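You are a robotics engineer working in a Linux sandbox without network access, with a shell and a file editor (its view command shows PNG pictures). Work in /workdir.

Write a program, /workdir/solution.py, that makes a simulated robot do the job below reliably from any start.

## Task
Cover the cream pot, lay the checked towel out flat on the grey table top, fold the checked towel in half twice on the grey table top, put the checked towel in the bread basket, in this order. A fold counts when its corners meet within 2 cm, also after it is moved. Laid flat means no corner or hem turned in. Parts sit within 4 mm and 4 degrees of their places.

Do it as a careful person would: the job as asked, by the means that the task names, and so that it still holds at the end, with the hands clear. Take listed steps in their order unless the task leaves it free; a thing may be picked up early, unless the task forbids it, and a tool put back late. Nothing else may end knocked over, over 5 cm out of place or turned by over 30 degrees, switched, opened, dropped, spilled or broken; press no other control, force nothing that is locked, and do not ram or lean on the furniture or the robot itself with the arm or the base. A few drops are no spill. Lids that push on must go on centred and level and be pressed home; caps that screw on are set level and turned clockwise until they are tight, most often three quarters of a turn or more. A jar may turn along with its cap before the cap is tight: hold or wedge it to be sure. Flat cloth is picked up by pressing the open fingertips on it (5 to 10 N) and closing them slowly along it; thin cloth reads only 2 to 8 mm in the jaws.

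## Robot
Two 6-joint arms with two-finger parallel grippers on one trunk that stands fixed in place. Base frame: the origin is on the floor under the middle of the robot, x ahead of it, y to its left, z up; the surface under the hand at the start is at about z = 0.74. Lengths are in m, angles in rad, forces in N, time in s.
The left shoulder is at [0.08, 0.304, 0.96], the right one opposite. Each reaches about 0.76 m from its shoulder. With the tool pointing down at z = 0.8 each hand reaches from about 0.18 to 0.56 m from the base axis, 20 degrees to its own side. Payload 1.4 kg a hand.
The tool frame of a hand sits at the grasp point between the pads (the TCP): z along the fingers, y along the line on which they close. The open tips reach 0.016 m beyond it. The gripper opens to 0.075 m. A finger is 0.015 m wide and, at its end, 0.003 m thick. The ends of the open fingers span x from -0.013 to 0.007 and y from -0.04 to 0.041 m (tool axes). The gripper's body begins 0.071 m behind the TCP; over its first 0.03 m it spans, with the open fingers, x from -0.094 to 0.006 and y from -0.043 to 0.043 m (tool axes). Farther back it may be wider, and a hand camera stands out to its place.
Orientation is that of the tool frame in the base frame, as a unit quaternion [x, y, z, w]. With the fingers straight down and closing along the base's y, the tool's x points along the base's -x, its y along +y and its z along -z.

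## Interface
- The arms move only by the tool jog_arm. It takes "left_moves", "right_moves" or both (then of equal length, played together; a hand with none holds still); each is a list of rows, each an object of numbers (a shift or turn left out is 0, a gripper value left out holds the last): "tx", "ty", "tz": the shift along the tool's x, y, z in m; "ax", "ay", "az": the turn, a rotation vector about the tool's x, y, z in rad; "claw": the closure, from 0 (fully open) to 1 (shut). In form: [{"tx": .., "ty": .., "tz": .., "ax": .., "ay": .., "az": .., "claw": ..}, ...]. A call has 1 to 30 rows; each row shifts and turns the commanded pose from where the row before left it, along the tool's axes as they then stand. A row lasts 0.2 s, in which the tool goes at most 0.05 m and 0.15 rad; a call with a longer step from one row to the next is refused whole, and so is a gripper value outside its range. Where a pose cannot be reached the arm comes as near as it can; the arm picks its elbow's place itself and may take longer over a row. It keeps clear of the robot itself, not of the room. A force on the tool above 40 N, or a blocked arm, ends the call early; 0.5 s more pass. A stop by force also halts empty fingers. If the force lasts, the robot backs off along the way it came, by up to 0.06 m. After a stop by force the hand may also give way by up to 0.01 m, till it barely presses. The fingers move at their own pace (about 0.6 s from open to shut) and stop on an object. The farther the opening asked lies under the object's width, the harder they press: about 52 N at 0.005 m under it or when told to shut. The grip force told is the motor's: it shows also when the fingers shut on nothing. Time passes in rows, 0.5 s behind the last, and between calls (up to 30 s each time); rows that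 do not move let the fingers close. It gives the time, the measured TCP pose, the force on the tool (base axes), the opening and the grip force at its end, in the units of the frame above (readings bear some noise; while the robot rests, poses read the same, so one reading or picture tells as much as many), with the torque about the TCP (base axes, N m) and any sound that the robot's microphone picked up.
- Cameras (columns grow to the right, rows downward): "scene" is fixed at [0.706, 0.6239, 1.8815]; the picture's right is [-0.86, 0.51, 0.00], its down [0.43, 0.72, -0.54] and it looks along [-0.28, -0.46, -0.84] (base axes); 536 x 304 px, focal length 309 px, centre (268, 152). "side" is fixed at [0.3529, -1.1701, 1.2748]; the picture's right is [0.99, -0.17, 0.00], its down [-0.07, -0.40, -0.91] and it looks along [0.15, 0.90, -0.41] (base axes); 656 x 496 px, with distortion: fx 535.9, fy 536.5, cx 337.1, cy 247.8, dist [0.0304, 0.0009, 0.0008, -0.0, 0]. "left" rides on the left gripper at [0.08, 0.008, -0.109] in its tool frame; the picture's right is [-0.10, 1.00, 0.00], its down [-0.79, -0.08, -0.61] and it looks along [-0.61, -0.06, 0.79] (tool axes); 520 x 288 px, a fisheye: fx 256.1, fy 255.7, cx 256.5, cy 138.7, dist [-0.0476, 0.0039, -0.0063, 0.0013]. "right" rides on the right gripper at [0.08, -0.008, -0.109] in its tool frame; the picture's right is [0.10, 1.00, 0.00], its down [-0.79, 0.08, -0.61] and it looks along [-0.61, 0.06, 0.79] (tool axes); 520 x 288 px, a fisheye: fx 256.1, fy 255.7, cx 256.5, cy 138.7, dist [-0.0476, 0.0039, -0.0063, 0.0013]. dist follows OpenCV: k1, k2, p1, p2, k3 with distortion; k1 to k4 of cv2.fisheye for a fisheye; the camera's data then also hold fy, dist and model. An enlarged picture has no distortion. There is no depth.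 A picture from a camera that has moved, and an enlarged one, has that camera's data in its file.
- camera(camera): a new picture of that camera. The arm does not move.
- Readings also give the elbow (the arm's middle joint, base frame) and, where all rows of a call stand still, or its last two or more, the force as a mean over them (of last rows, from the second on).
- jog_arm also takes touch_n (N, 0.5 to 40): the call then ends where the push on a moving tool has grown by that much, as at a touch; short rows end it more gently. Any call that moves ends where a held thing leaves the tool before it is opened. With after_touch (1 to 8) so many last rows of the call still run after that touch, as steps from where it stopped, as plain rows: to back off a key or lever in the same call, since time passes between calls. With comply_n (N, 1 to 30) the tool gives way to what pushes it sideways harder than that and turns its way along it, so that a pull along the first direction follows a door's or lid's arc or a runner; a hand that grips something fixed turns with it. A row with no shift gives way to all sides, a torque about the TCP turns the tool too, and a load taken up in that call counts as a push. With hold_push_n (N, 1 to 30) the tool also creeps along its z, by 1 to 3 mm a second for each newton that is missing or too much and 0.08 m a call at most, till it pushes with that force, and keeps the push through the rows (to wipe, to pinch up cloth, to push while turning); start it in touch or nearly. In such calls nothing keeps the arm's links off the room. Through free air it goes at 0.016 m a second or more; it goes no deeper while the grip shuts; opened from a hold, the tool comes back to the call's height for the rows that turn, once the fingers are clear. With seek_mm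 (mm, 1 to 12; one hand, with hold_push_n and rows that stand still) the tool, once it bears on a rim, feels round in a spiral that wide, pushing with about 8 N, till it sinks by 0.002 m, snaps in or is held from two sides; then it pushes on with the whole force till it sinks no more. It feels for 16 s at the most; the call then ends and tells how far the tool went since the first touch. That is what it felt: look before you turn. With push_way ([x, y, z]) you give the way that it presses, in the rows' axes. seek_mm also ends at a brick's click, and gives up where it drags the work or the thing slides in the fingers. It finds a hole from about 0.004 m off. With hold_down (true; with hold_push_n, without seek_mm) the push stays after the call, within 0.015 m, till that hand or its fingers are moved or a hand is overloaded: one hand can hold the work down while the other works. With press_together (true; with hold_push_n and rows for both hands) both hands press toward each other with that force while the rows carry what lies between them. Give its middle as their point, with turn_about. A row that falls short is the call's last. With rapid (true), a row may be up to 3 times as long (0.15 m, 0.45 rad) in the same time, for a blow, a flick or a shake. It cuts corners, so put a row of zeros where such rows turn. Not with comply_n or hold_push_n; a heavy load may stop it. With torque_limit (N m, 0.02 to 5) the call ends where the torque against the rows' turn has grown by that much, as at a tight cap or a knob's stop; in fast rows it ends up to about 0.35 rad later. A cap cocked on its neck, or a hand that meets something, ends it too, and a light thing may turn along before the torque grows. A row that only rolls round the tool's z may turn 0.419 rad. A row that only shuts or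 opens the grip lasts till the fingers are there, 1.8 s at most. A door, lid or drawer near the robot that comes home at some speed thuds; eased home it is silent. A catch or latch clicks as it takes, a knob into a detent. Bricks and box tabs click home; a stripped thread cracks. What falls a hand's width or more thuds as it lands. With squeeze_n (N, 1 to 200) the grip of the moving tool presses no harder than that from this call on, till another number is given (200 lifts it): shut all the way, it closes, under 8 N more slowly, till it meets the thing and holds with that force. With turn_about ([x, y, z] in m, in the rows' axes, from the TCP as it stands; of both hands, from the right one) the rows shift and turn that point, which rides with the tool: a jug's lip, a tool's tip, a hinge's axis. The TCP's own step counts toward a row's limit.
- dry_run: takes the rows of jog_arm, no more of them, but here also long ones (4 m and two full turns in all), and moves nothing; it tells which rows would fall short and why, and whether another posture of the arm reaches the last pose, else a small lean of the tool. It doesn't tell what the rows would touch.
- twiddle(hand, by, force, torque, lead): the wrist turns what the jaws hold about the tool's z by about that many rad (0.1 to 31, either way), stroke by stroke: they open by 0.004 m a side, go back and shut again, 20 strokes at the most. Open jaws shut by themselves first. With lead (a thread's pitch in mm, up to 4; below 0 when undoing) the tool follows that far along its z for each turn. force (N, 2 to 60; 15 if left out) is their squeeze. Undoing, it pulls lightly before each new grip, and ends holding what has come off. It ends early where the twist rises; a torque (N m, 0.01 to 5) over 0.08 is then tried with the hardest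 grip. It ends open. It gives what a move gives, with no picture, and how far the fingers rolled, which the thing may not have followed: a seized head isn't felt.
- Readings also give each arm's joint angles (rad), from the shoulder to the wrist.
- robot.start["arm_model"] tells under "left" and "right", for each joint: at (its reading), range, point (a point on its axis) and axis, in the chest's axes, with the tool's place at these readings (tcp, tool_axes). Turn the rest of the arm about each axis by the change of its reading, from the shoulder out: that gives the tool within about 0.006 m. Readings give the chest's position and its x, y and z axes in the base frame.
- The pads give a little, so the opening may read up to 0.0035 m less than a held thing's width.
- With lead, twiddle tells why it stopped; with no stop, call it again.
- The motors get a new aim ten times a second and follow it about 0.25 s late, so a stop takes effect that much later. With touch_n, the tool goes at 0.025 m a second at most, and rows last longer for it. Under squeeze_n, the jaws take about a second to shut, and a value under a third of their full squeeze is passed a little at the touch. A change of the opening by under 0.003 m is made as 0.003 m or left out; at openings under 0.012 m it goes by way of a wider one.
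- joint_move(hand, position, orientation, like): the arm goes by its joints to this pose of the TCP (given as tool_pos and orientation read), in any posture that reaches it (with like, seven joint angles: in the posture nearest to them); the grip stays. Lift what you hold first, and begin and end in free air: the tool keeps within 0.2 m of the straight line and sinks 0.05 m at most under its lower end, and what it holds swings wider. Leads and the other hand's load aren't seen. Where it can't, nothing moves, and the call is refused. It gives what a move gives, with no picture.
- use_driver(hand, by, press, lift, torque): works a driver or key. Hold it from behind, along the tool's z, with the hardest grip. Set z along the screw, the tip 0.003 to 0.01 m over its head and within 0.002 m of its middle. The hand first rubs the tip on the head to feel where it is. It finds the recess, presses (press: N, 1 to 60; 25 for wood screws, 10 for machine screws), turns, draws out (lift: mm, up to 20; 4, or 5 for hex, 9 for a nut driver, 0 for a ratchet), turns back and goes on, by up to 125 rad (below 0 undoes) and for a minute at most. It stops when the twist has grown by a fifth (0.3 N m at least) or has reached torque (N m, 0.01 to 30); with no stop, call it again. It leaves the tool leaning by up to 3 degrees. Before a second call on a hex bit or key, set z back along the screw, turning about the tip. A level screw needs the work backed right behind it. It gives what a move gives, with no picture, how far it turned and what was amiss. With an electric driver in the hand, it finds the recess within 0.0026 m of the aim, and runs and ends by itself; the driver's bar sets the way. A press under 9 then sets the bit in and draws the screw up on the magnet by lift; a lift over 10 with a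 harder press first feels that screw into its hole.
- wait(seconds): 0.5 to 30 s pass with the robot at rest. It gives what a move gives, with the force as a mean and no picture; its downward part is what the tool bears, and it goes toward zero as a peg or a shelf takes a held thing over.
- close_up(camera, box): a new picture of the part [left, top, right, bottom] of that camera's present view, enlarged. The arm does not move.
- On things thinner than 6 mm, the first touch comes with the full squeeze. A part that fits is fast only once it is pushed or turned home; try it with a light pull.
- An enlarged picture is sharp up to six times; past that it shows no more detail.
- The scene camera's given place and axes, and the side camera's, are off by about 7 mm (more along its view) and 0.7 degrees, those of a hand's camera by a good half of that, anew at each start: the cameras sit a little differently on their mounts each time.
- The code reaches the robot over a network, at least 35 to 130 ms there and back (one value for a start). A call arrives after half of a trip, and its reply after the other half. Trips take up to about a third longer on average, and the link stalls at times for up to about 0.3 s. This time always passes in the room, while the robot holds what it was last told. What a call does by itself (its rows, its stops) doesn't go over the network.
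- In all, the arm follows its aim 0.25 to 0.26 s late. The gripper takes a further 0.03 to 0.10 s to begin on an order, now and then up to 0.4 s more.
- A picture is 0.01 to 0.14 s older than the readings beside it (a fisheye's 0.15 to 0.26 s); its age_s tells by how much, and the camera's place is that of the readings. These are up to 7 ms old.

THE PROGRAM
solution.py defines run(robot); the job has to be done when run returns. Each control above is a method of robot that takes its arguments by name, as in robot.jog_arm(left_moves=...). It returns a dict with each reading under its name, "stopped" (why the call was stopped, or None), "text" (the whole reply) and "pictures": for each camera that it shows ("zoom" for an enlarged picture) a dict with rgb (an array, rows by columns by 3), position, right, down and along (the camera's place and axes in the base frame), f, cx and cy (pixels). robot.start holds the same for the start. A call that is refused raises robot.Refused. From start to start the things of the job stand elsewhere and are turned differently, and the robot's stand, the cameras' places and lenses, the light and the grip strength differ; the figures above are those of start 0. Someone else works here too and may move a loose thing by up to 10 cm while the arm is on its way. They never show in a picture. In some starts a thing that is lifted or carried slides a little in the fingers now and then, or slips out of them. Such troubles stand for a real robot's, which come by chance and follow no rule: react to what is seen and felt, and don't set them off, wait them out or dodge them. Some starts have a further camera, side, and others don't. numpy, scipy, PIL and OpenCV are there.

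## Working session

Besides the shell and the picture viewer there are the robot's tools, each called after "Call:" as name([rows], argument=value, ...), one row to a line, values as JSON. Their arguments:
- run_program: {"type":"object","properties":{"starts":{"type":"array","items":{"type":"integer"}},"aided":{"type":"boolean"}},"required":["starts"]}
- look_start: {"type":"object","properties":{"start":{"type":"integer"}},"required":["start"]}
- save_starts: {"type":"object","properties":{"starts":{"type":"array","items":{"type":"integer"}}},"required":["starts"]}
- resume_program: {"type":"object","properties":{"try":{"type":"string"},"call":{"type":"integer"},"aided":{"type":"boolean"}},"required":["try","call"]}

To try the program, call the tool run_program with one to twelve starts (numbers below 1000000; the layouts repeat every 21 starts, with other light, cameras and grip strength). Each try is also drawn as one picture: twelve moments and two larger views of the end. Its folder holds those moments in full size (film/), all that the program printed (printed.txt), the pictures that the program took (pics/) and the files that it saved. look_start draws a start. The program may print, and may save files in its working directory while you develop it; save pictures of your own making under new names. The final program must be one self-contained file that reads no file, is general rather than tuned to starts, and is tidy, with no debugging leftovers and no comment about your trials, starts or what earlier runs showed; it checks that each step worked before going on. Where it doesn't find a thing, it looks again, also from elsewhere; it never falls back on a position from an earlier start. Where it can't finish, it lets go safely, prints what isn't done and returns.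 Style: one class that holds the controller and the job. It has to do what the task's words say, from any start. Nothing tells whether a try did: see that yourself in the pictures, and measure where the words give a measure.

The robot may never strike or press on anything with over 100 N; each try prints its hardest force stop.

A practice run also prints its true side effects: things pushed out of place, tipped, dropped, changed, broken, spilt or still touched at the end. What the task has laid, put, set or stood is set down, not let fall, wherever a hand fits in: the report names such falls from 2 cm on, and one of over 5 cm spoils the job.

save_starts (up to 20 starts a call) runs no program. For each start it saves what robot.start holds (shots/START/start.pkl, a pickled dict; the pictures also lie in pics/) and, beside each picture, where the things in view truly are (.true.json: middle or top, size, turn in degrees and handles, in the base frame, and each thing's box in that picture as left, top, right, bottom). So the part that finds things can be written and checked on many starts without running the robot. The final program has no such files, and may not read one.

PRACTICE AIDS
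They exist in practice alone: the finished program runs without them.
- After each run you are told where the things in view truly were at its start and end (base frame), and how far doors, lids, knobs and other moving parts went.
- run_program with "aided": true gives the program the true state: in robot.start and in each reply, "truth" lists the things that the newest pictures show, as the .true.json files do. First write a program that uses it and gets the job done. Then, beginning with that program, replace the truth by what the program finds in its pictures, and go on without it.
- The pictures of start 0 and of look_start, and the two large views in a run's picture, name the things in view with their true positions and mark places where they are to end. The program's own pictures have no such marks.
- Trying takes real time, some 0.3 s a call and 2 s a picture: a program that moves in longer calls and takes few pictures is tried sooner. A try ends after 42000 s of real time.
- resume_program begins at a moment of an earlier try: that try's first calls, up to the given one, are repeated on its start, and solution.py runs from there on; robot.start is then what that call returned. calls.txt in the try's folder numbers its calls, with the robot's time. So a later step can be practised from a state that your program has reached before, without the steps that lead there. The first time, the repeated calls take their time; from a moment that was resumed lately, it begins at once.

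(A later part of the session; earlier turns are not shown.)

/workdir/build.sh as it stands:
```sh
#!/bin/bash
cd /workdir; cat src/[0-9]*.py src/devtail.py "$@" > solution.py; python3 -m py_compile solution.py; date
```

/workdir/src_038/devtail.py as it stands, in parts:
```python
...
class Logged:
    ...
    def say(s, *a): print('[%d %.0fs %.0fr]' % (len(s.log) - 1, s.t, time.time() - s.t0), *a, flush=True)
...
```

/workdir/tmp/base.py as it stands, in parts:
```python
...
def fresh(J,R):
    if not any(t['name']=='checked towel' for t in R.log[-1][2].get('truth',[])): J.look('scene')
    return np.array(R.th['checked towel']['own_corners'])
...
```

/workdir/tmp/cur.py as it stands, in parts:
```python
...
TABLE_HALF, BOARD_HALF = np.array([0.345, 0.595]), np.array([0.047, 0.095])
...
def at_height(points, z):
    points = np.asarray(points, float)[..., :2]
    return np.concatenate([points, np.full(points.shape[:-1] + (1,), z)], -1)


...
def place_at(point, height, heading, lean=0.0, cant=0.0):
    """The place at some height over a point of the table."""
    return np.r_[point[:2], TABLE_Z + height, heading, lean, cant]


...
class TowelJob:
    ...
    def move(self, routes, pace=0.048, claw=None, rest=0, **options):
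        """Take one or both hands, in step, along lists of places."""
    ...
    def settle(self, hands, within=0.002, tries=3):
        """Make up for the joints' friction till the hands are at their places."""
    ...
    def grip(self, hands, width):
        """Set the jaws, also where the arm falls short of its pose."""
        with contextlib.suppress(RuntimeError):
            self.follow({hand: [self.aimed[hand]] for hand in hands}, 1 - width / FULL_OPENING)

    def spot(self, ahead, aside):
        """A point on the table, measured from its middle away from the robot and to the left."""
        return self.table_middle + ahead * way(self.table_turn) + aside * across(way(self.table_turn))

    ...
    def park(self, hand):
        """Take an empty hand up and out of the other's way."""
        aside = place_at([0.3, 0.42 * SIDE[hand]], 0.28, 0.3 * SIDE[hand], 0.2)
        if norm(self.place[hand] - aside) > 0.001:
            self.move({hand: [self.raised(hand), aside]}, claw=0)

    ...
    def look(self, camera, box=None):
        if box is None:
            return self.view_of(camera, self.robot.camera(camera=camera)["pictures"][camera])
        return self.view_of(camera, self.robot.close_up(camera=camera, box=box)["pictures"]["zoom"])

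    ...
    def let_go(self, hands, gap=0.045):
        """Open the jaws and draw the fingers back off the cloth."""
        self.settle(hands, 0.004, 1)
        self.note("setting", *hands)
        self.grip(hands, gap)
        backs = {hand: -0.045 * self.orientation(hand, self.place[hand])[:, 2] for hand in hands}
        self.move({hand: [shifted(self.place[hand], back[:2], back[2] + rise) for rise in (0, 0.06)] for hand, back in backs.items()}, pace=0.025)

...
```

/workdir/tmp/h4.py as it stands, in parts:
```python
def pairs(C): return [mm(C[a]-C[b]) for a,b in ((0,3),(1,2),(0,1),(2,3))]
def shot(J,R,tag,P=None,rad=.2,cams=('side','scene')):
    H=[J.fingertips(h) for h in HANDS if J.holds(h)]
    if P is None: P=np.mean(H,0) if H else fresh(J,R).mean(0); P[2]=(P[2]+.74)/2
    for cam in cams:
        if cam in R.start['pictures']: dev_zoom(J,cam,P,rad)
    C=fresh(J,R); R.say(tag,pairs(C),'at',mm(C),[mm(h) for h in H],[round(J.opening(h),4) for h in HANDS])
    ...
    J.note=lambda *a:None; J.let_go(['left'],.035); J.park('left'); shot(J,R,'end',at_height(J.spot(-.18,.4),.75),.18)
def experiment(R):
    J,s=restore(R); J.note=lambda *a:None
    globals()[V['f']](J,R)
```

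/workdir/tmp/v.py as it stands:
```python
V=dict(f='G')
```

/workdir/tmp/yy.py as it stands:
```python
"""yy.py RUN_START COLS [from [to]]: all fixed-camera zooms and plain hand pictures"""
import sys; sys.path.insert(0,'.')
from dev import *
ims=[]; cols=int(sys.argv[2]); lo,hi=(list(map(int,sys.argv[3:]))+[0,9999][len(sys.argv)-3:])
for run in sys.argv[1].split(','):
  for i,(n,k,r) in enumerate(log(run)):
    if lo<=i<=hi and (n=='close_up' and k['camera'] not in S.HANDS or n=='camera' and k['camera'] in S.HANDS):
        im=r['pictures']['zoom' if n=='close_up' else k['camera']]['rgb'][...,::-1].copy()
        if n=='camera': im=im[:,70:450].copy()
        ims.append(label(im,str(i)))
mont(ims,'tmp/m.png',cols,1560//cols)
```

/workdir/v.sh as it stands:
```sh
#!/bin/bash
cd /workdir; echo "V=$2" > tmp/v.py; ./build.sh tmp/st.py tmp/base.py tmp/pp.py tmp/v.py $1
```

View /workdir/tmp/m.png

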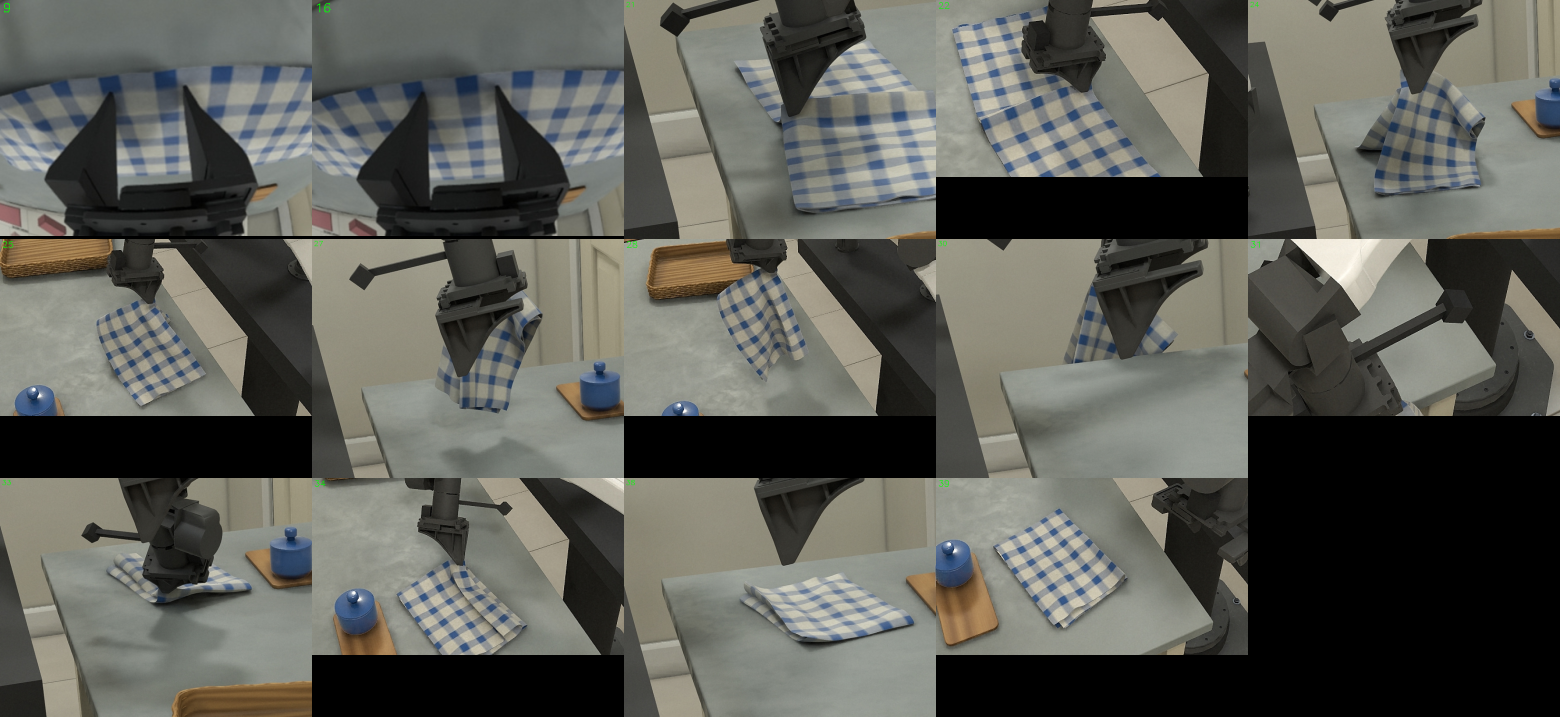

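```bash
cd /workdir
cat tmp/state.py; python3 tmp/state.py 034_start106 034_start118 034_start123 034_start107 034_start119 042_start106; python3 - <<'E'
s=open('/workdir/tmp/h4.py').read()
s=s.replace("def experiment(R):","""def comb(J,R,h,lean,x=-.18):
    at=lambda i,z,c=0:place_at(J.spot(x,TABLE_HALF[1]-i),z,h,lean,c)
    J.move({'left':[at(-.06,.26),at(-.06,.1)]},pace=.04,rest=2); R.say('outside',pairs(fresh(J,R)))
    J.move({'left':[at(.02,.08,.15),at(.14,.04,.5),at(.34,.022,.6)]},pace=.025); shot(J,R,'down',cams=['scene'])
    J.note=lambda *a:None; J.let_go(['left'],.035); J.park('left'); shot(J,R,'end',at_height(J.spot(x,.38),.75),.18)
def H(J,R):
    h=0; p=J.place['left'].copy(); lean=p[4]=.3; w=V.get('w',.045); R.say(p)
    J.move({'left':[place_at(p[:2]+[.005,0],V.get('lift',.045),h,lean)]},pace=.02); shot(J,R,'raised',rad=.13,cams=['side'])
    J.move({'left':[place_at(p,.02,h,lean)]},pace=.02); J.grip(['left'],w)
    J.move({'left':[place_at(p,.07,h,lean)]},pace=.03); shot(J,R,'ridge',at_height(p[:2]+[.07,0],.75),.13); J.look('left')
    q=p[:2]+[V.get('on',.075),0]
    J.move({'left':[place_at(q,.07,h,lean),place_at(q,V.get('z',.009),h,lean)]},pace=.02); J.settle(['left'],.0015,3); J.look('left')
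    J.grip(['left'],0); shot(J,R,'gripped',rad=.13,cams=['side'])
    J.move({'left':[place_at(q,.26,h,lean)]},pace=.03,rest=3); shot(J,R,'hang')
    comb(J,R,h,lean)
def experiment(R):""")
open('/workdir/tmp/h4.py','w').write(s)
E
./v.sh tmp/h4.py "dict(f='H')"
```

```text
"""state.py RUN_START... -> tmp/st.py with the job's state for resumes (keyed by layout)"""
import sys; sys.path.insert(0,'.')
from dev import *
import base64,zlib
out={}
for run in sys.argv[1:]:
    L=log(run); res=os.path.exists(f'runs/{run}/start.pkl')
    if not os.path.exists(f'runs/{run}/job.pkl'): J,V,L=scene_job(run)
    st=dict(pickle.load(open(f'runs/{run}/start.pkl','rb')) if res else L[0][2]); st['pictures']={c:{**p,'rgb':p['rgb'].shape} for c,p in st['pictures'].items()}; st.pop('truth',None); st.pop('text',None)
    f=f'runs/{run}/job.pkl'
    keys='joint_error base_error mount table_middle table_turn pot lid basket basket_edge board_edge centre'.split()
    d=pickle.load(open(f,'rb')) if os.path.exists(f) else {k:getattr(J,k) for k in keys}
    if not os.path.exists(f):
        import re; txt=open(f'runs/{run}/out.txt').read(); num=lambda k:np.array(re.findall(r'r\] '+k+r' \[([^\]]*)\]',txt)[-1].split(),float)
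        t=num('table'); d.update(table_middle=t[:2],table_turn=t[2],basket=num('basket'))
    out[run]=(st,d,[(r['time_s'],list(r['left_tool_pos'])) for n,k,r in L if 'left_tool_pos' in r])
open('tmp/st.py','w').write('import base64,zlib\nSTATES=pickle.loads(zlib.decompress(base64.b64decode(%r)))\n'%base64.b64encode(zlib.compress(pickle.dumps(out))))
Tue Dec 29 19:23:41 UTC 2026
```

Call:
resume_program(try="042_start106", call=243, aided=true)

```text
start 106: the program ran to its end; ended at 388 s after 26 calls; force stops 0; side effects: none; picture: runs/043_start106/film.png
truly, at the start (base frame, m): sour cream lid middle [0.595, 0.196, 0.767], turned -108.0 degrees; checked towel middle [0.429, 0.197, 0.764], its own corners [[0.343, 0.136, 0.75], [0.361, 0.273, 0.742], [0.41, 0.223, 0.783], [0.452, 0.095, 0.771]], 20% lying open; grey table top top [0.585, -0.225, 0.74], turned -90.0 degrees; basket top [0.451, -0.518, 0.745], turned -104.0 degrees; sour cream pot middle [0.634, 0.08, 0.775], turned -90.0 degrees; serving board middle [0.635, 0.13, 0.744], turned -90.0 degrees
truly, at the end (base frame, m): sour cream lid middle [0.634, 0.078, 0.814], turned -118.0 degrees; checked towel middle [0.376, 0.124, 0.745], its own corners [[0.422, 0.255, 0.745], [0.418, 0.255, 0.745], [0.435, 0.253, 0.749], [0.436, 0.246, 0.742]], 26% lying open; grey table top top [0.585, -0.225, 0.74], turned -90.0 degrees; basket top [0.451, -0.518, 0.745], turned -104.0 degrees; bread basket middle [0.451, -0.518, 0.762], turned -104.0 degrees
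```

```bash
cd /workdir; sed -n 220,250p runs/042_start106/calls.txt | cut -c1-80; cat runs/043_start106/out.txt | cut -c1-300; python3 tmp/yy.py 043_start106 5
```

```text
220 331.2 s jog_arm
221 333.8 s jog_arm
222 333.8 s close_up
223 333.8 s close_up
224 334.9 s wait
225 334.9 s camera
226 337.1 s jog_arm
227 341.1 s jog_arm
228 341.1 s close_up
229 344.0 s jog_arm
230 344.9 s jog_arm
231 346.1 s jog_arm
232 346.1 s camera
233 347.2 s jog_arm
234 347.9 s jog_arm
235 348.9 s jog_arm
236 349.8 s jog_arm
237 350.8 s jog_arm
238 351.9 s jog_arm
239 351.9 s camera
240 352.9 s jog_arm
241 353.9 s jog_arm
242 359.9 s jog_arm
243 361.0 s jog_arm
244 361.1 s close_up
245 361.1 s close_up
246 362.8 s jog_arm
247 362.8 s close_up
248 362.9 s close_up
249 365.2 s jog_arm
250 365.3 s close_up
[2 362s 17r] restored 042_start106
[2 362s 17r] [ 0.318  0.005  0.757 -0.002  0.3    0.   ]
[4 363s 34r] raised [[-3, -4, -1], [-1, -3, -6], [-4, -451, 0], [2, 450, 5]] at [[445, -221, 741], [449, 230, 741], [450, 233, 747], [448, -217, 742]] [[323, 4, 786]] [0.0039, 0.0747]
[9 366s 63r] ridge [[-2, -4, -1], [-2, -3, -6], [-3, -451, 0], [3, 450, 5]] at [[445, -221, 741], [448, 230, 741], [450, 233, 747], [447, -217, 742]] [] [0.0447, 0.0747]
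[15 370s 92r] gripped [[-3, -6, -2], [-1, 1, -6], [-6, -423, 0], [4, 416, 4]] at [[439, -207, 741], [445, 216, 741], [446, 215, 747], [442, -201, 743]] [[393, 5, 748]] [0.003, 0.0747]
[18 374s 125r] hang [[-13, 35, -8], [-3, -20, -6], [-3, -2, -2], [-7, 57, 0]] at [[419, 29, 770], [422, 31, 772], [425, 51, 778], [432, -6, 778]] [[393, 6, 996]] [0.003, 0.0747]
[19 378s 153r] outside [[-22, 21, -9], [-3, -19, -7], [-2, -3, -2], [-17, 43, 0]]
[21 382s 209r] down [[-14, 9, 3], [-17, 2, -4], [5, 0, 0], [-2, 7, 7]] at [[423, 255, 745], [418, 255, 745], [435, 253, 749], [437, 246, 742]] [[396, 33, 764]] [0.003, 0.0747]
[26 388s 241r] end [[-14, 9, 3], [-17, 2, -4], [4, 0, 0], [-1, 7, 7]] at [[422, 255, 745], [418, 255, 745], [435, 253, 749], [436, 246, 742]] [] [0.075, 0.0747]
[26 388s 241r] end
```

View /workdir/tmp/m.png

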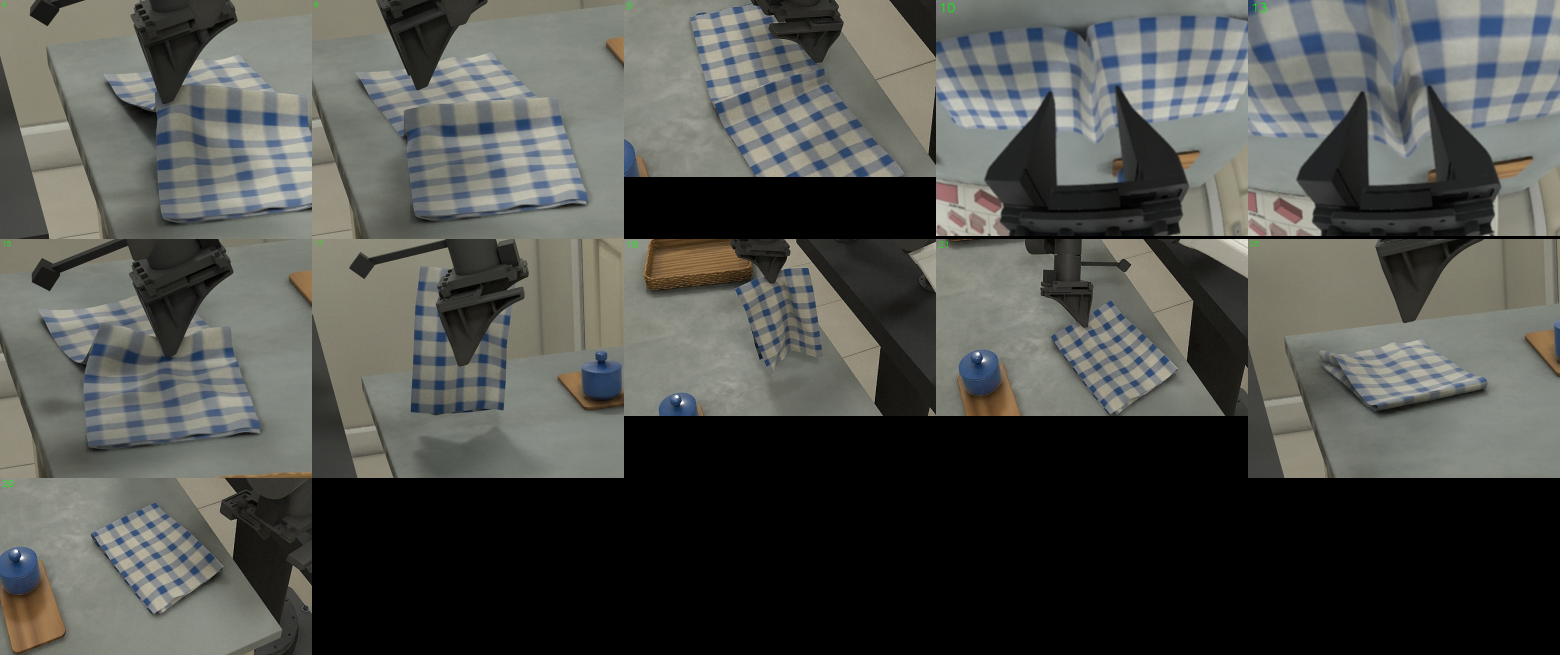

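```bash
cd /workdir; for r in 037 038; do grep -E "gaps|FOLDED|pinched|misses|RIDGE" runs/${r}_start106/out.txt | cut -c1-220; echo; done; grep -h scooped runs/034*/out.txt; grep -hE "pinched" runs/034_start{106,107,111,117,118,119,123}/out.txt | grep -E "\{'left': [0-9.]*\}" | tail -0; for s in 106 107 111 117 118 119 123; do grep -E "RIDGE" runs/034_start$s/out.txt | cut -c1-60; done; sed -n '/def second_courses/,/def checked/p' src_038/50_fold.py; grep -n ASIDE src_038/00_head.py
```

```text
[15 352s 57r] misses {'left': np.float64(-2.6)}
[18 357s 116r] pinched {'left': 0.0039}
[19 357s 118r] RIDGE [0.0039] [array([ 0.467, -0.001,  0.758])]
[22 360s 148r]   gaps [[1, 1, -2], [-5, -1, -3], [4, -363, 0], [2, 365, 1]] [array([ 0.466, -0.012,  0.77 ])]
[28 367s 226r] RIDGE [0.0597] [array([0.322, 0.001, 0.742])]
[32 372s 294r] pinched {'right': 0.0084}
[33 372s 296r] RIDGE [0.0084] [array([ 0.319, -0.002,  0.75 ])]
[36 374s 327r]   gaps [[-4, 29, -16], [-7, -16, -1], [41, 4, 0], [-38, 41, -15]] [array([ 0.465, -0.012,  0.964]), array([0.326, 0.   , 0.971])]
[39 378s 370r]   gaps [[-36, 15, -21], [3, -11, 0], [12, 35, 0], [-51, -9, -21]] [array([ 0.615, -0.13 ,  0.976]), array([ 0.528, -0.238,  0.981])]
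[42 383s 435r]   gaps [[1, -8, 0], [2, -10, 0], [33, 34, 0], [-34, -32, 0]] [array([0.388, 0.05 , 0.766]), array([ 0.299, -0.056,  0.772])]
[51 393s 489r] FOLDED 0.298 [48.3 20.5] GAP [[1, -7, 0], [3, -10, 0], [32, 34, 0], [-34, -31, 0]] OUT [[260, -31, 755], [464, -179, 753], [558, -49, 741], [370, 92, 757]]
[68 420s 604r] pinched {'right': 0.0039}
[69 420s 606r] RIDGE [0.0039] [array([ 0.518, -0.054,  0.753])]
[72 423s 640r]   gaps [[22, -4, -20], [-3, -10, 3], [6, 68, 316], [19, -62, -339]] [array([ 0.528, -0.052,  1.059])]
[75 428s 701r]   gaps [[15, -14, -21], [13, -11, 14], [-79, -191, 300], [81, 188, -335]] [array([ 0.322, -0.571,  1.067])]
[78 434s 770r]   gaps [[15, -11, -23], [14, -10, 16], [159, -111, 23], [-158, 110, -62]] [array([ 0.554, -0.49 ,  0.787])]
[83 441s 811r] FOLDED 0.208 [27.3 28.1] GAP [[2, -26, -10], [14, -10, 15], [180, -102, -13], [-192, 86, -12]] OUT [[288, -499, 776], [555, -560, 748], [599, -450, 756], [301, -328, 746]]

[15 352s 52r] misses {'left': np.float64(-0.8)}
[19 358s 121r] pinched {'left': 0.0033}
[20 358s 123r] RIDGE [0.0033] [array([0.465, 0.001, 0.75 ])]
[23 361s 153r]   gaps [[-16, -20, 0], [-5, -1, -3], [-36, -391, 0], [25, 372, 3]] [array([ 0.469, -0.014,  0.769])]
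[30 368s 217r] RIDGE [0.0498] [array([0.323, 0.002, 0.742])]
[34 378s 337r] pinched {'right': 0.0039}
[35 378s 340r] RIDGE [0.0039] [array([ 0.321, -0.002,  0.749])]
[38 380s 367r]   gaps [[-48, 4, -31], [-10, -35, -8], [-5, -37, -18], [-33, 76, -5]] [array([ 0.465, -0.011,  0.96 ]), array([0.327, 0.002, 0.97 ])]
[41 383s 407r]   gaps [[-42, -26, -52], [12, -20, -1], [14, -10, -31], [-68, 4, -20]] [array([ 0.594, -0.169,  0.985]), array([ 0.49 , -0.264,  0.979])]
[44 389s 467r]   gaps [[-8, -44, 0], [4, -25, 0], [30, -8, 0], [-42, -11, 0]] [array([0.394, 0.044, 0.769]), array([ 0.292, -0.05 ,  0.772])]
[53 399s 521r] FOLDED 0.31 [42.5 33.3] GAP [[-8, -43, 0], [4, -24, 0], [30, -7, 0], [-42, -12, 0]] OUT [[259, -29, 757], [433, -213, 756], [549, -79, 741], [380, 82, 741]]
[70 426s 634r] pinched {'right': 0.0027}
[71 426s 636r] RIDGE [0.0027] [array([ 0.507, -0.086,  0.764])]
[74 429s 669r]   gaps [[10, 16, -42], [3, -21, 0], [1, 66, 313], [6, -29, -355]] [array([ 0.514, -0.083,  1.057])]
[77 434s 719r]   gaps [[5, -18, -42], [-6, -34, 1], [-104, -161, 295], [115, 177, -338]] [array([ 0.32 , -0.57 ,  1.065])]
[80 440s 776r]   gaps [[-3, -7, -46], [-6, -32, 3], [135, -76, 19], [-132, 101, -68]] [array([ 0.559, -0.491,  0.79 ])]
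[85 447s 828r] FOLDED 0.206 [30.5 17.5] GAP [[-14, -17, -8], [-6, -32, 3], [137, -89, -10], [-145, 104, -1]] OUT [[293, -480, 778], [546, -549, 762], [592, -466, 754], [302, -307, 741]]

[266 401s 2895r] scooped 0.0081
[333 536s 4700r] scooped 0.0036
[358 584s 4971r] scooped 0.0031
[255 402s 3067r] scooped 0.011
[267 420s 3041r] scooped 0.003
[310 505s 3933r] scooped 0.0034
[446 712s 5712r] scooped 0.0037
[203 306s 2319r] RIDGE [0.003, 0.0027] [array([0.414, 0.277,
[234 349s 2594r] RIDGE [0.0036] [array([0.458, 0.002, 0.755]
[271 438s 3915r] RIDGE [0.0028, 0.0028] [array([0.453, 0.328
[302 484s 4288r] RIDGE [0.0036] [array([0.47 , 0.002, 0.757]
[295 477s 4149r] RIDGE [0.0026, 0.0024] [array([0.407, 0.399
[327 530s 4590r] RIDGE [0.0044] [array([0.432, 0.063, 0.751]
[192 297s 2387r] RIDGE [0.0022, 0.0026] [array([0.36 , 0.431
[223 347s 2713r] RIDGE [0.0046] [array([0.439, 0.001, 0.752]
[202 311s 2312r] RIDGE [0.0027, 0.003] [array([0.371, 0.337,
[234 364s 2684r] RIDGE [0.0046] [array([ 0.417, -0.001,  0.7
[248 402s 3105r] RIDGE [0.0023, 0.003] [array([0.405, 0.49 ,
[279 450s 3508r] RIDGE [0.0046] [array([0.418, 0.091, 0.745]
[383 607s 4870r] RIDGE [0.0025, 0.0028] [array([0.327, 0.399
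[414 658s 5256r] RIDGE [0.0048] [array([ 0.394, -0.003,  0.7
    def second_courses(self, places):
        """Courses on which both hands, close together on the second crease, trail it over a free part of the table."""
        span = places["left"][:2] - places["right"][:2]
        steps = ((1, 0.235), (1, 0.21), (0.72, 0.185), (0.46, 0.135), (0.12, 0.055), (0, 0.024))
        choices = itertools.product(np.arange(10) * 0.15, np.arange(0.28, 0.44, 0.02), np.arange(-0.14, 0.16, 0.02))
        for slack, (angle, x, y) in itertools.product((0.15, 0.3, 0.45), sorted(choices, key=lambda choice: norm((np.array(choice) - [1, 0.33, 0]) * [0.2, 1, 1]))):
            end, along, back = np.array([x, y]), way(angle), -across(way(angle))
            ground = end + np.linspace(-0.04, 0.31, 10)[:, None, None] * back + np.linspace(-0.1, 0.1, 5)[:, None] * along
            if (outside(self.board, BOARD_HALF, ground).min() < 0.005 or self.off_basket(ground).min() < 0.02
                    or (abs(self.on_table(ground)) > TABLE_HALF).any()):
                continue
            courses = {hand: [place_at(end + 0.3 * share * back + SIDE[hand] * norm(span) / 2 * along, height, place[3] + angle - bearing(span),
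                                       place[4], 0.1 * (1 - share) - 0.15 * angle * share) + ASIDE * (hand == "left")
                              for share, height in steps] for hand, place in places.items()}
            if (all(self.orientation(hand, place, slack) is not None for hand in HANDS for place in courses[hand])
                    and self.grasp_place("right", end + 0.19 * back + 0.062 * along, back + along, 0.15) is not None):
                self.note("slack", slack)
                return courses
        raise RuntimeError("there is no room for the second fold")

    def fold_across(self, towel):
        """Pinch up the strip's middle at the open hems, lean that hand aside, take the crease's other end and trail it out."""
        ahead, aside = self.frame_of(towel)[1:]
        crease = self.crease_of(towel, ahead, unit(aside), TOWEL_LONG)
        courses = self.second_courses(crease.places)
        self.note("courses", {hand: course[-1] for hand, course in courses.items()})
        self.park("right")
        self.pinch_crease(crease, ["left"], FULL_OPENING)
        self.move({"left": [shifted(self.place["left"], -0.012 * unit(aside)) + ASIDE]}, pace=0.02)
        self.note("shot2", "aside")
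        near = {"right": crease.places["right"]}
        self.hover(near, 0.05)
        self.press(near, 0.0015, 3)
        self.note("ridge", "right")
        self.catch_crease(near, 0.05)
        self.trail(courses)
        return self.checked(self.overlook(self.on_table(courses["left"][2])[1]), TOWEL_LONG / 2, TOWEL_SHORT / 2)

    def checked(self, towel, long, short):
44:ASIDE = np.array([0.0, 0.0, 0.0, 0.0, 0.0, -1.15])
```

```bash
cd /workdir && python3 tmp/state.py 034_start106 034_start118 034_start123 034_start107 034_start119 042_start106 043_start106; tail -2 runs/043_start106/calls.txt; ./v.sh tmp/g4.py "dict()"
```

```text
268 387.5 s close_up
269 387.6 s close_up
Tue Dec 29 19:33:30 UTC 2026
```

Call:
resume_program(try="043_start106", call=269, aided=true)

```text
start 106: the program ran to its end; ended at 439 s after 37 calls; force stops 0; side effects: none; picture: runs/044_start106/film.png
truly, at the start (base frame, m): sour cream lid middle [0.595, 0.196, 0.767], turned -108.0 degrees; checked towel middle [0.429, 0.197, 0.764], its own corners [[0.343, 0.136, 0.75], [0.361, 0.273, 0.742], [0.41, 0.223, 0.783], [0.452, 0.095, 0.771]], 20% lying open; grey table top top [0.585, -0.225, 0.74], turned -90.0 degrees; basket top [0.451, -0.518, 0.745], turned -104.0 degrees; sour cream pot middle [0.634, 0.08, 0.775], turned -90.0 degrees; serving board middle [0.635, 0.13, 0.744], turned -90.0 degrees
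truly, at the end (base frame, m): sour cream lid middle [0.634, 0.078, 0.814], turned -118.0 degrees; checked towel middle [0.455, -0.52, 0.749], its own corners [[0.544, -0.629, 0.75], [0.548, -0.623, 0.75], [0.54, -0.633, 0.755], [0.531, -0.634, 0.746]], 26% lying open; grey table top top [0.585, -0.225, 0.74], turned -90.0 degrees; basket top [0.451, -0.518, 0.745], turned -104.0 degrees; bread basket middle [0.451, -0.518, 0.762], turned -104.0 degrees; kefir jar lid middle [0.47, -0.882, 0.747], turned 90.0 degrees
```

```bash
cd /workdir; cat runs/044_start106/out.txt | cut -c1-300; python3 tmp/yy.py 044_start106 5
```

```text
[2 389s 4r] restored 043_start106
[16 409s 74r] basket [ 0.445 -0.526 -0.254] True
[16 409s 74r]   ERR [-5.997 -8.412 -0.575]
[21 419s 137r] scooped 0.0033
[23 426s 241r] shot2 drawn
[25 426s 245r]   gaps [[-1, 16, 1], [-8, 13, -9], [3, -5, 0], [4, 8, 10]] [array([ 0.631, -0.443,  0.871])]
[26 429s 285r] shot2 drawn
[28 429s 289r]   gaps [[12, 9, 1], [9, 15, 1], [-3, -5, -1], [6, -1, 1]] [array([ 0.54 , -0.61 ,  0.893])]
[29 432s 350r] shot2 drawn
[31 432s 354r]   gaps [[12, 5, 4], [8, 9, -5], [-5, -5, 0], [9, 1, 9]] [array([ 0.386, -0.511,  0.773])]
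[32 433s 373r] setting right
[32 433s 373r] right [ 0.378 -0.509  0.77 ]
[36 439s 418r] FOLDED 0.284 [14.6 24.3] GAP [[13, 5, 4], [8, 10, -5], [-4, -6, 0], [9, 1, 9]] OUT [[315, -559, 756], [540, -633, 755], [586, -475, 746], [366, -404, 756]]
[37 439s 420r] in basket -0.008286786674217117
[37 439s 420r] end
```

View /workdir/tmp/m.png

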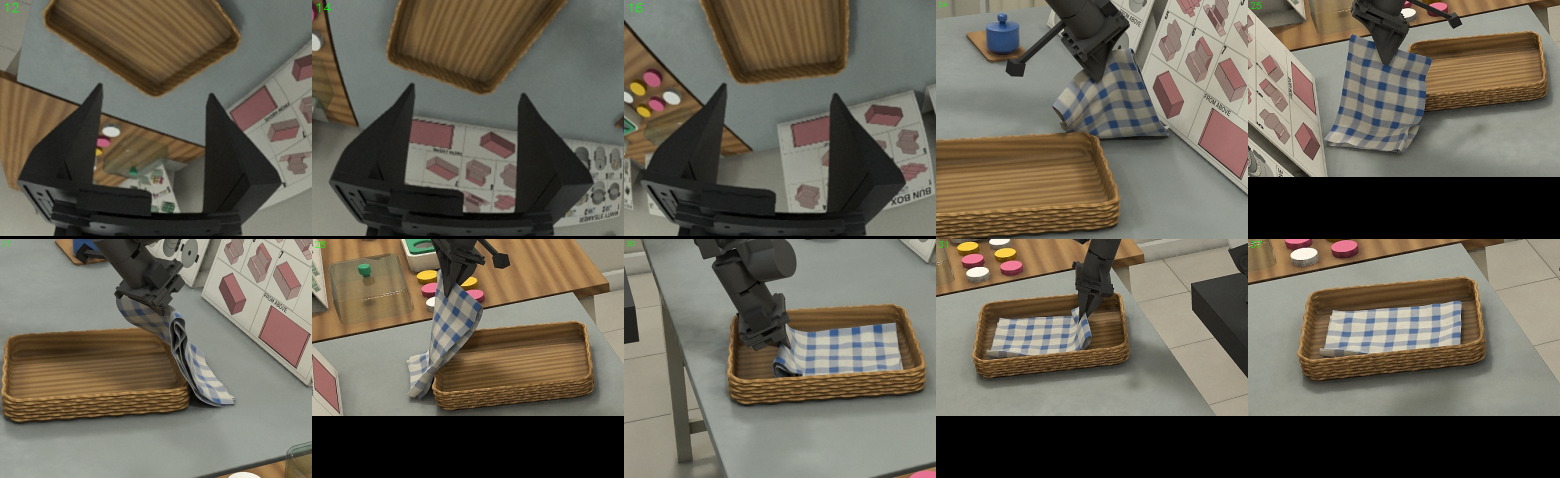

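```bash
cd /workdir; python3 - <<'E'
s=open('/workdir/tmp/h4.py').read()
s=s.replace("def experiment(R):","""def H2(J,R):
    h=0; lean=V.get('lean',.3); J.place['left'][4]=.3; q=np.array([.468-V['inset'],.005])
    J.move({'left':[place_at(q,.07,h,lean),place_at(q,V.get('z',.007),h,lean)]},pace=.02); J.settle(['left'],.0015,3)
    J.grip(['left'],0); shot(J,R,'gripped',rad=.13,cams=['side'])
    lean+=V.get('skew',0)
    J.move({'left':[place_at(q,.27,h,lean)]},pace=.03,rest=3); shot(J,R,'hang',cams=['scene'])
    comb(J,R,h,lean)
def experiment(R):""")
s=s.replace("J.move({'left':[at(-.06,.26),at(-.06,.1)]},pace=.04,rest=2); R.say('outside',pairs(fresh(J,R)))","J.move({'left':[at(-.06,.27),at(-.06,.1)]},pace=.04,rest=2); R.say('outside',pairs(fresh(J,R)))")
s=s.replace("""shot(J,R,'down',cams=['scene'])
    J.note=lambda *a:None; J.let_go(['left'],.035); J.park('left'); shot(J,R,'end',at_height(J.spot(x,.38),.75),.18)""","""shot(J,R,'down',cams=['scene'])
    if V.get('quick'): return
    J.note=lambda *a:None; J.let_go(['left'],.035); J.park('left'); shot(J,R,'end',at_height(J.spot(x,.38),.75),.18)""")
open('/workdir/tmp/h4.py','w').write(s)
E
./v.sh tmp/h4.py "dict(f='H2',inset=.045,quick=1)"
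```

```text
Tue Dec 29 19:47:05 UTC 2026
```

Call:
resume_program(try="043_start106", call=253, aided=true)

```text
start 106: the program ran to its end; ended at 385 s after 13 calls; force stops 0; side effects: br towel is still touched; picture: runs/045_start106/film.png
truly, at the start (base frame, m): sour cream lid middle [0.595, 0.196, 0.767], turned -108.0 degrees; checked towel middle [0.429, 0.197, 0.764], its own corners [[0.343, 0.136, 0.75], [0.361, 0.273, 0.742], [0.41, 0.223, 0.783], [0.452, 0.095, 0.771]], 20% lying open; grey table top top [0.585, -0.225, 0.74], turned -90.0 degrees; basket top [0.451, -0.518, 0.745], turned -104.0 degrees; sour cream pot middle [0.634, 0.08, 0.775], turned -90.0 degrees; serving board middle [0.635, 0.13, 0.744], turned -90.0 degrees
truly, at the end (base frame, m): sour cream lid middle [0.634, 0.078, 0.814], turned -118.0 degrees; checked towel middle [0.372, 0.124, 0.748], its own corners [[0.442, 0.245, 0.744], [0.432, 0.249, 0.742], [0.465, 0.229, 0.745], [0.453, 0.226, 0.742]], 25% lying open; grey table top top [0.585, -0.225, 0.74], turned -90.0 degrees; basket top [0.451, -0.518, 0.745], turned -104.0 degrees; sour cream pot middle [0.635, 0.08, 0.775], turned -90.0 degrees; serving board middle [0.635, 0.13, 0.744], turned -90.0 degrees; bread basket middle [0.451, -0.518, 0.762], turned -104.0 degrees
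```

```bash
cd /workdir && cat runs/045_start106/out.txt | cut -c1-300; ./v.sh tmp/h4.py "dict(f='H2',inset=.02,quick=1,lean=.1,skew=.4)"
```

```text
[2 367s 4r] restored 043_start106
[8 374s 47r] gripped [[-8, -14, -1], [-8, 7, -6], [-4, -434, 0], [4, 413, 5]] at [[450, -212, 741], [454, 222, 741], [462, 215, 747], [458, -198, 742]] [[422, 6, 745]] [0.0027, 0.0747]
[10 377s 78r] hang [[-8, 7, -22], [-23, -36, -21], [7, 0, 2], [8, 43, -3]] at [[467, 6, 775], [460, 6, 773], [483, 42, 794], [475, -1, 797]] [[423, 8, 998]] [0.0027, 0.0747]
[11 381s 107r] outside [[-13, 1, -22], [-32, -38, -23], [3, 1, 1], [16, 38, 0]]
[13 385s 152r] down [[-11, 19, 2], [-33, 20, -3], [10, -4, 2], [12, 3, 3]] at [[442, 245, 744], [432, 249, 742], [465, 229, 745], [453, 226, 742]] [[398, 32, 766]] [0.003, 0.0747]
[13 385s 152r] end
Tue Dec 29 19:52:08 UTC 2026
```

Call:
resume_program(try="043_start106", call=253, aided=true)

```text
start 106: the program ran to its end; ended at 386 s after 13 calls; force stops 0; side effects: br towel is still touched; picture: runs/046_start106/film.png
truly, at the start (base frame, m): sour cream lid middle [0.595, 0.196, 0.767], turned -108.0 degrees; checked towel middle [0.429, 0.197, 0.764], its own corners [[0.343, 0.136, 0.75], [0.361, 0.273, 0.742], [0.41, 0.223, 0.783], [0.452, 0.095, 0.771]], 20% lying open; grey table top top [0.585, -0.225, 0.74], turned -90.0 degrees; basket top [0.451, -0.518, 0.745], turned -104.0 degrees; sour cream pot middle [0.634, 0.08, 0.775], turned -90.0 degrees; serving board middle [0.635, 0.13, 0.744], turned -90.0 degrees
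truly, at the end (base frame, m): sour cream lid middle [0.634, 0.078, 0.814], turned -118.0 degrees; checked towel middle [0.378, 0.148, 0.745], its own corners [[0.484, 0.24, 0.746], [0.477, 0.243, 0.745], [0.483, 0.238, 0.75], [0.484, 0.233, 0.741]], 26% lying open; grey table top top [0.585, -0.225, 0.74], turned -90.0 degrees; basket top [0.451, -0.518, 0.745], turned -104.0 degrees; sour cream pot middle [0.635, 0.08, 0.775], turned -90.0 degrees; serving board middle [0.635, 0.13, 0.744], turned -90.0 degrees; bread basket middle [0.451, -0.518, 0.762], turned -104.0 degrees
```

```bash
cd /workdir; cat runs/046_start106/out.txt | cut -c1-300; python3 tmp/yy.py 045_start106,046_start106 3
```

```text
[2 367s 3r] restored 043_start106
[8 374s 37r] gripped [[-1, -3, -1], [-2, -1, -4], [0, -438, 0], [1, 436, 3]] at [[454, -213, 741], [454, 225, 741], [456, 226, 745], [455, -210, 742]] [[450, 4, 747]] [0.0036, 0.0747]
[10 377s 66r] hang [[-1, 3, -10], [-4, -9, -6], [6, -8, 2], [-3, 20, -6]] at [[543, 0, 787], [537, 8, 785], [541, 17, 791], [544, -3, 797]] [[448, 10, 996]] [0.0036, 0.0747]
[11 381s 106r] outside [[-1, 3, -9], [-6, -12, -7], [7, 3, 3], [-2, 12, -5]]
[13 386s 154r] down [[0, 7, 5], [-6, 5, -5], [7, -3, 1], [-1, 5, 9]] at [[484, 240, 746], [477, 243, 745], [483, 238, 750], [484, 233, 741]] [[398, 33, 766]] [0.0036, 0.0747]
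[13 386s 154r] end
```

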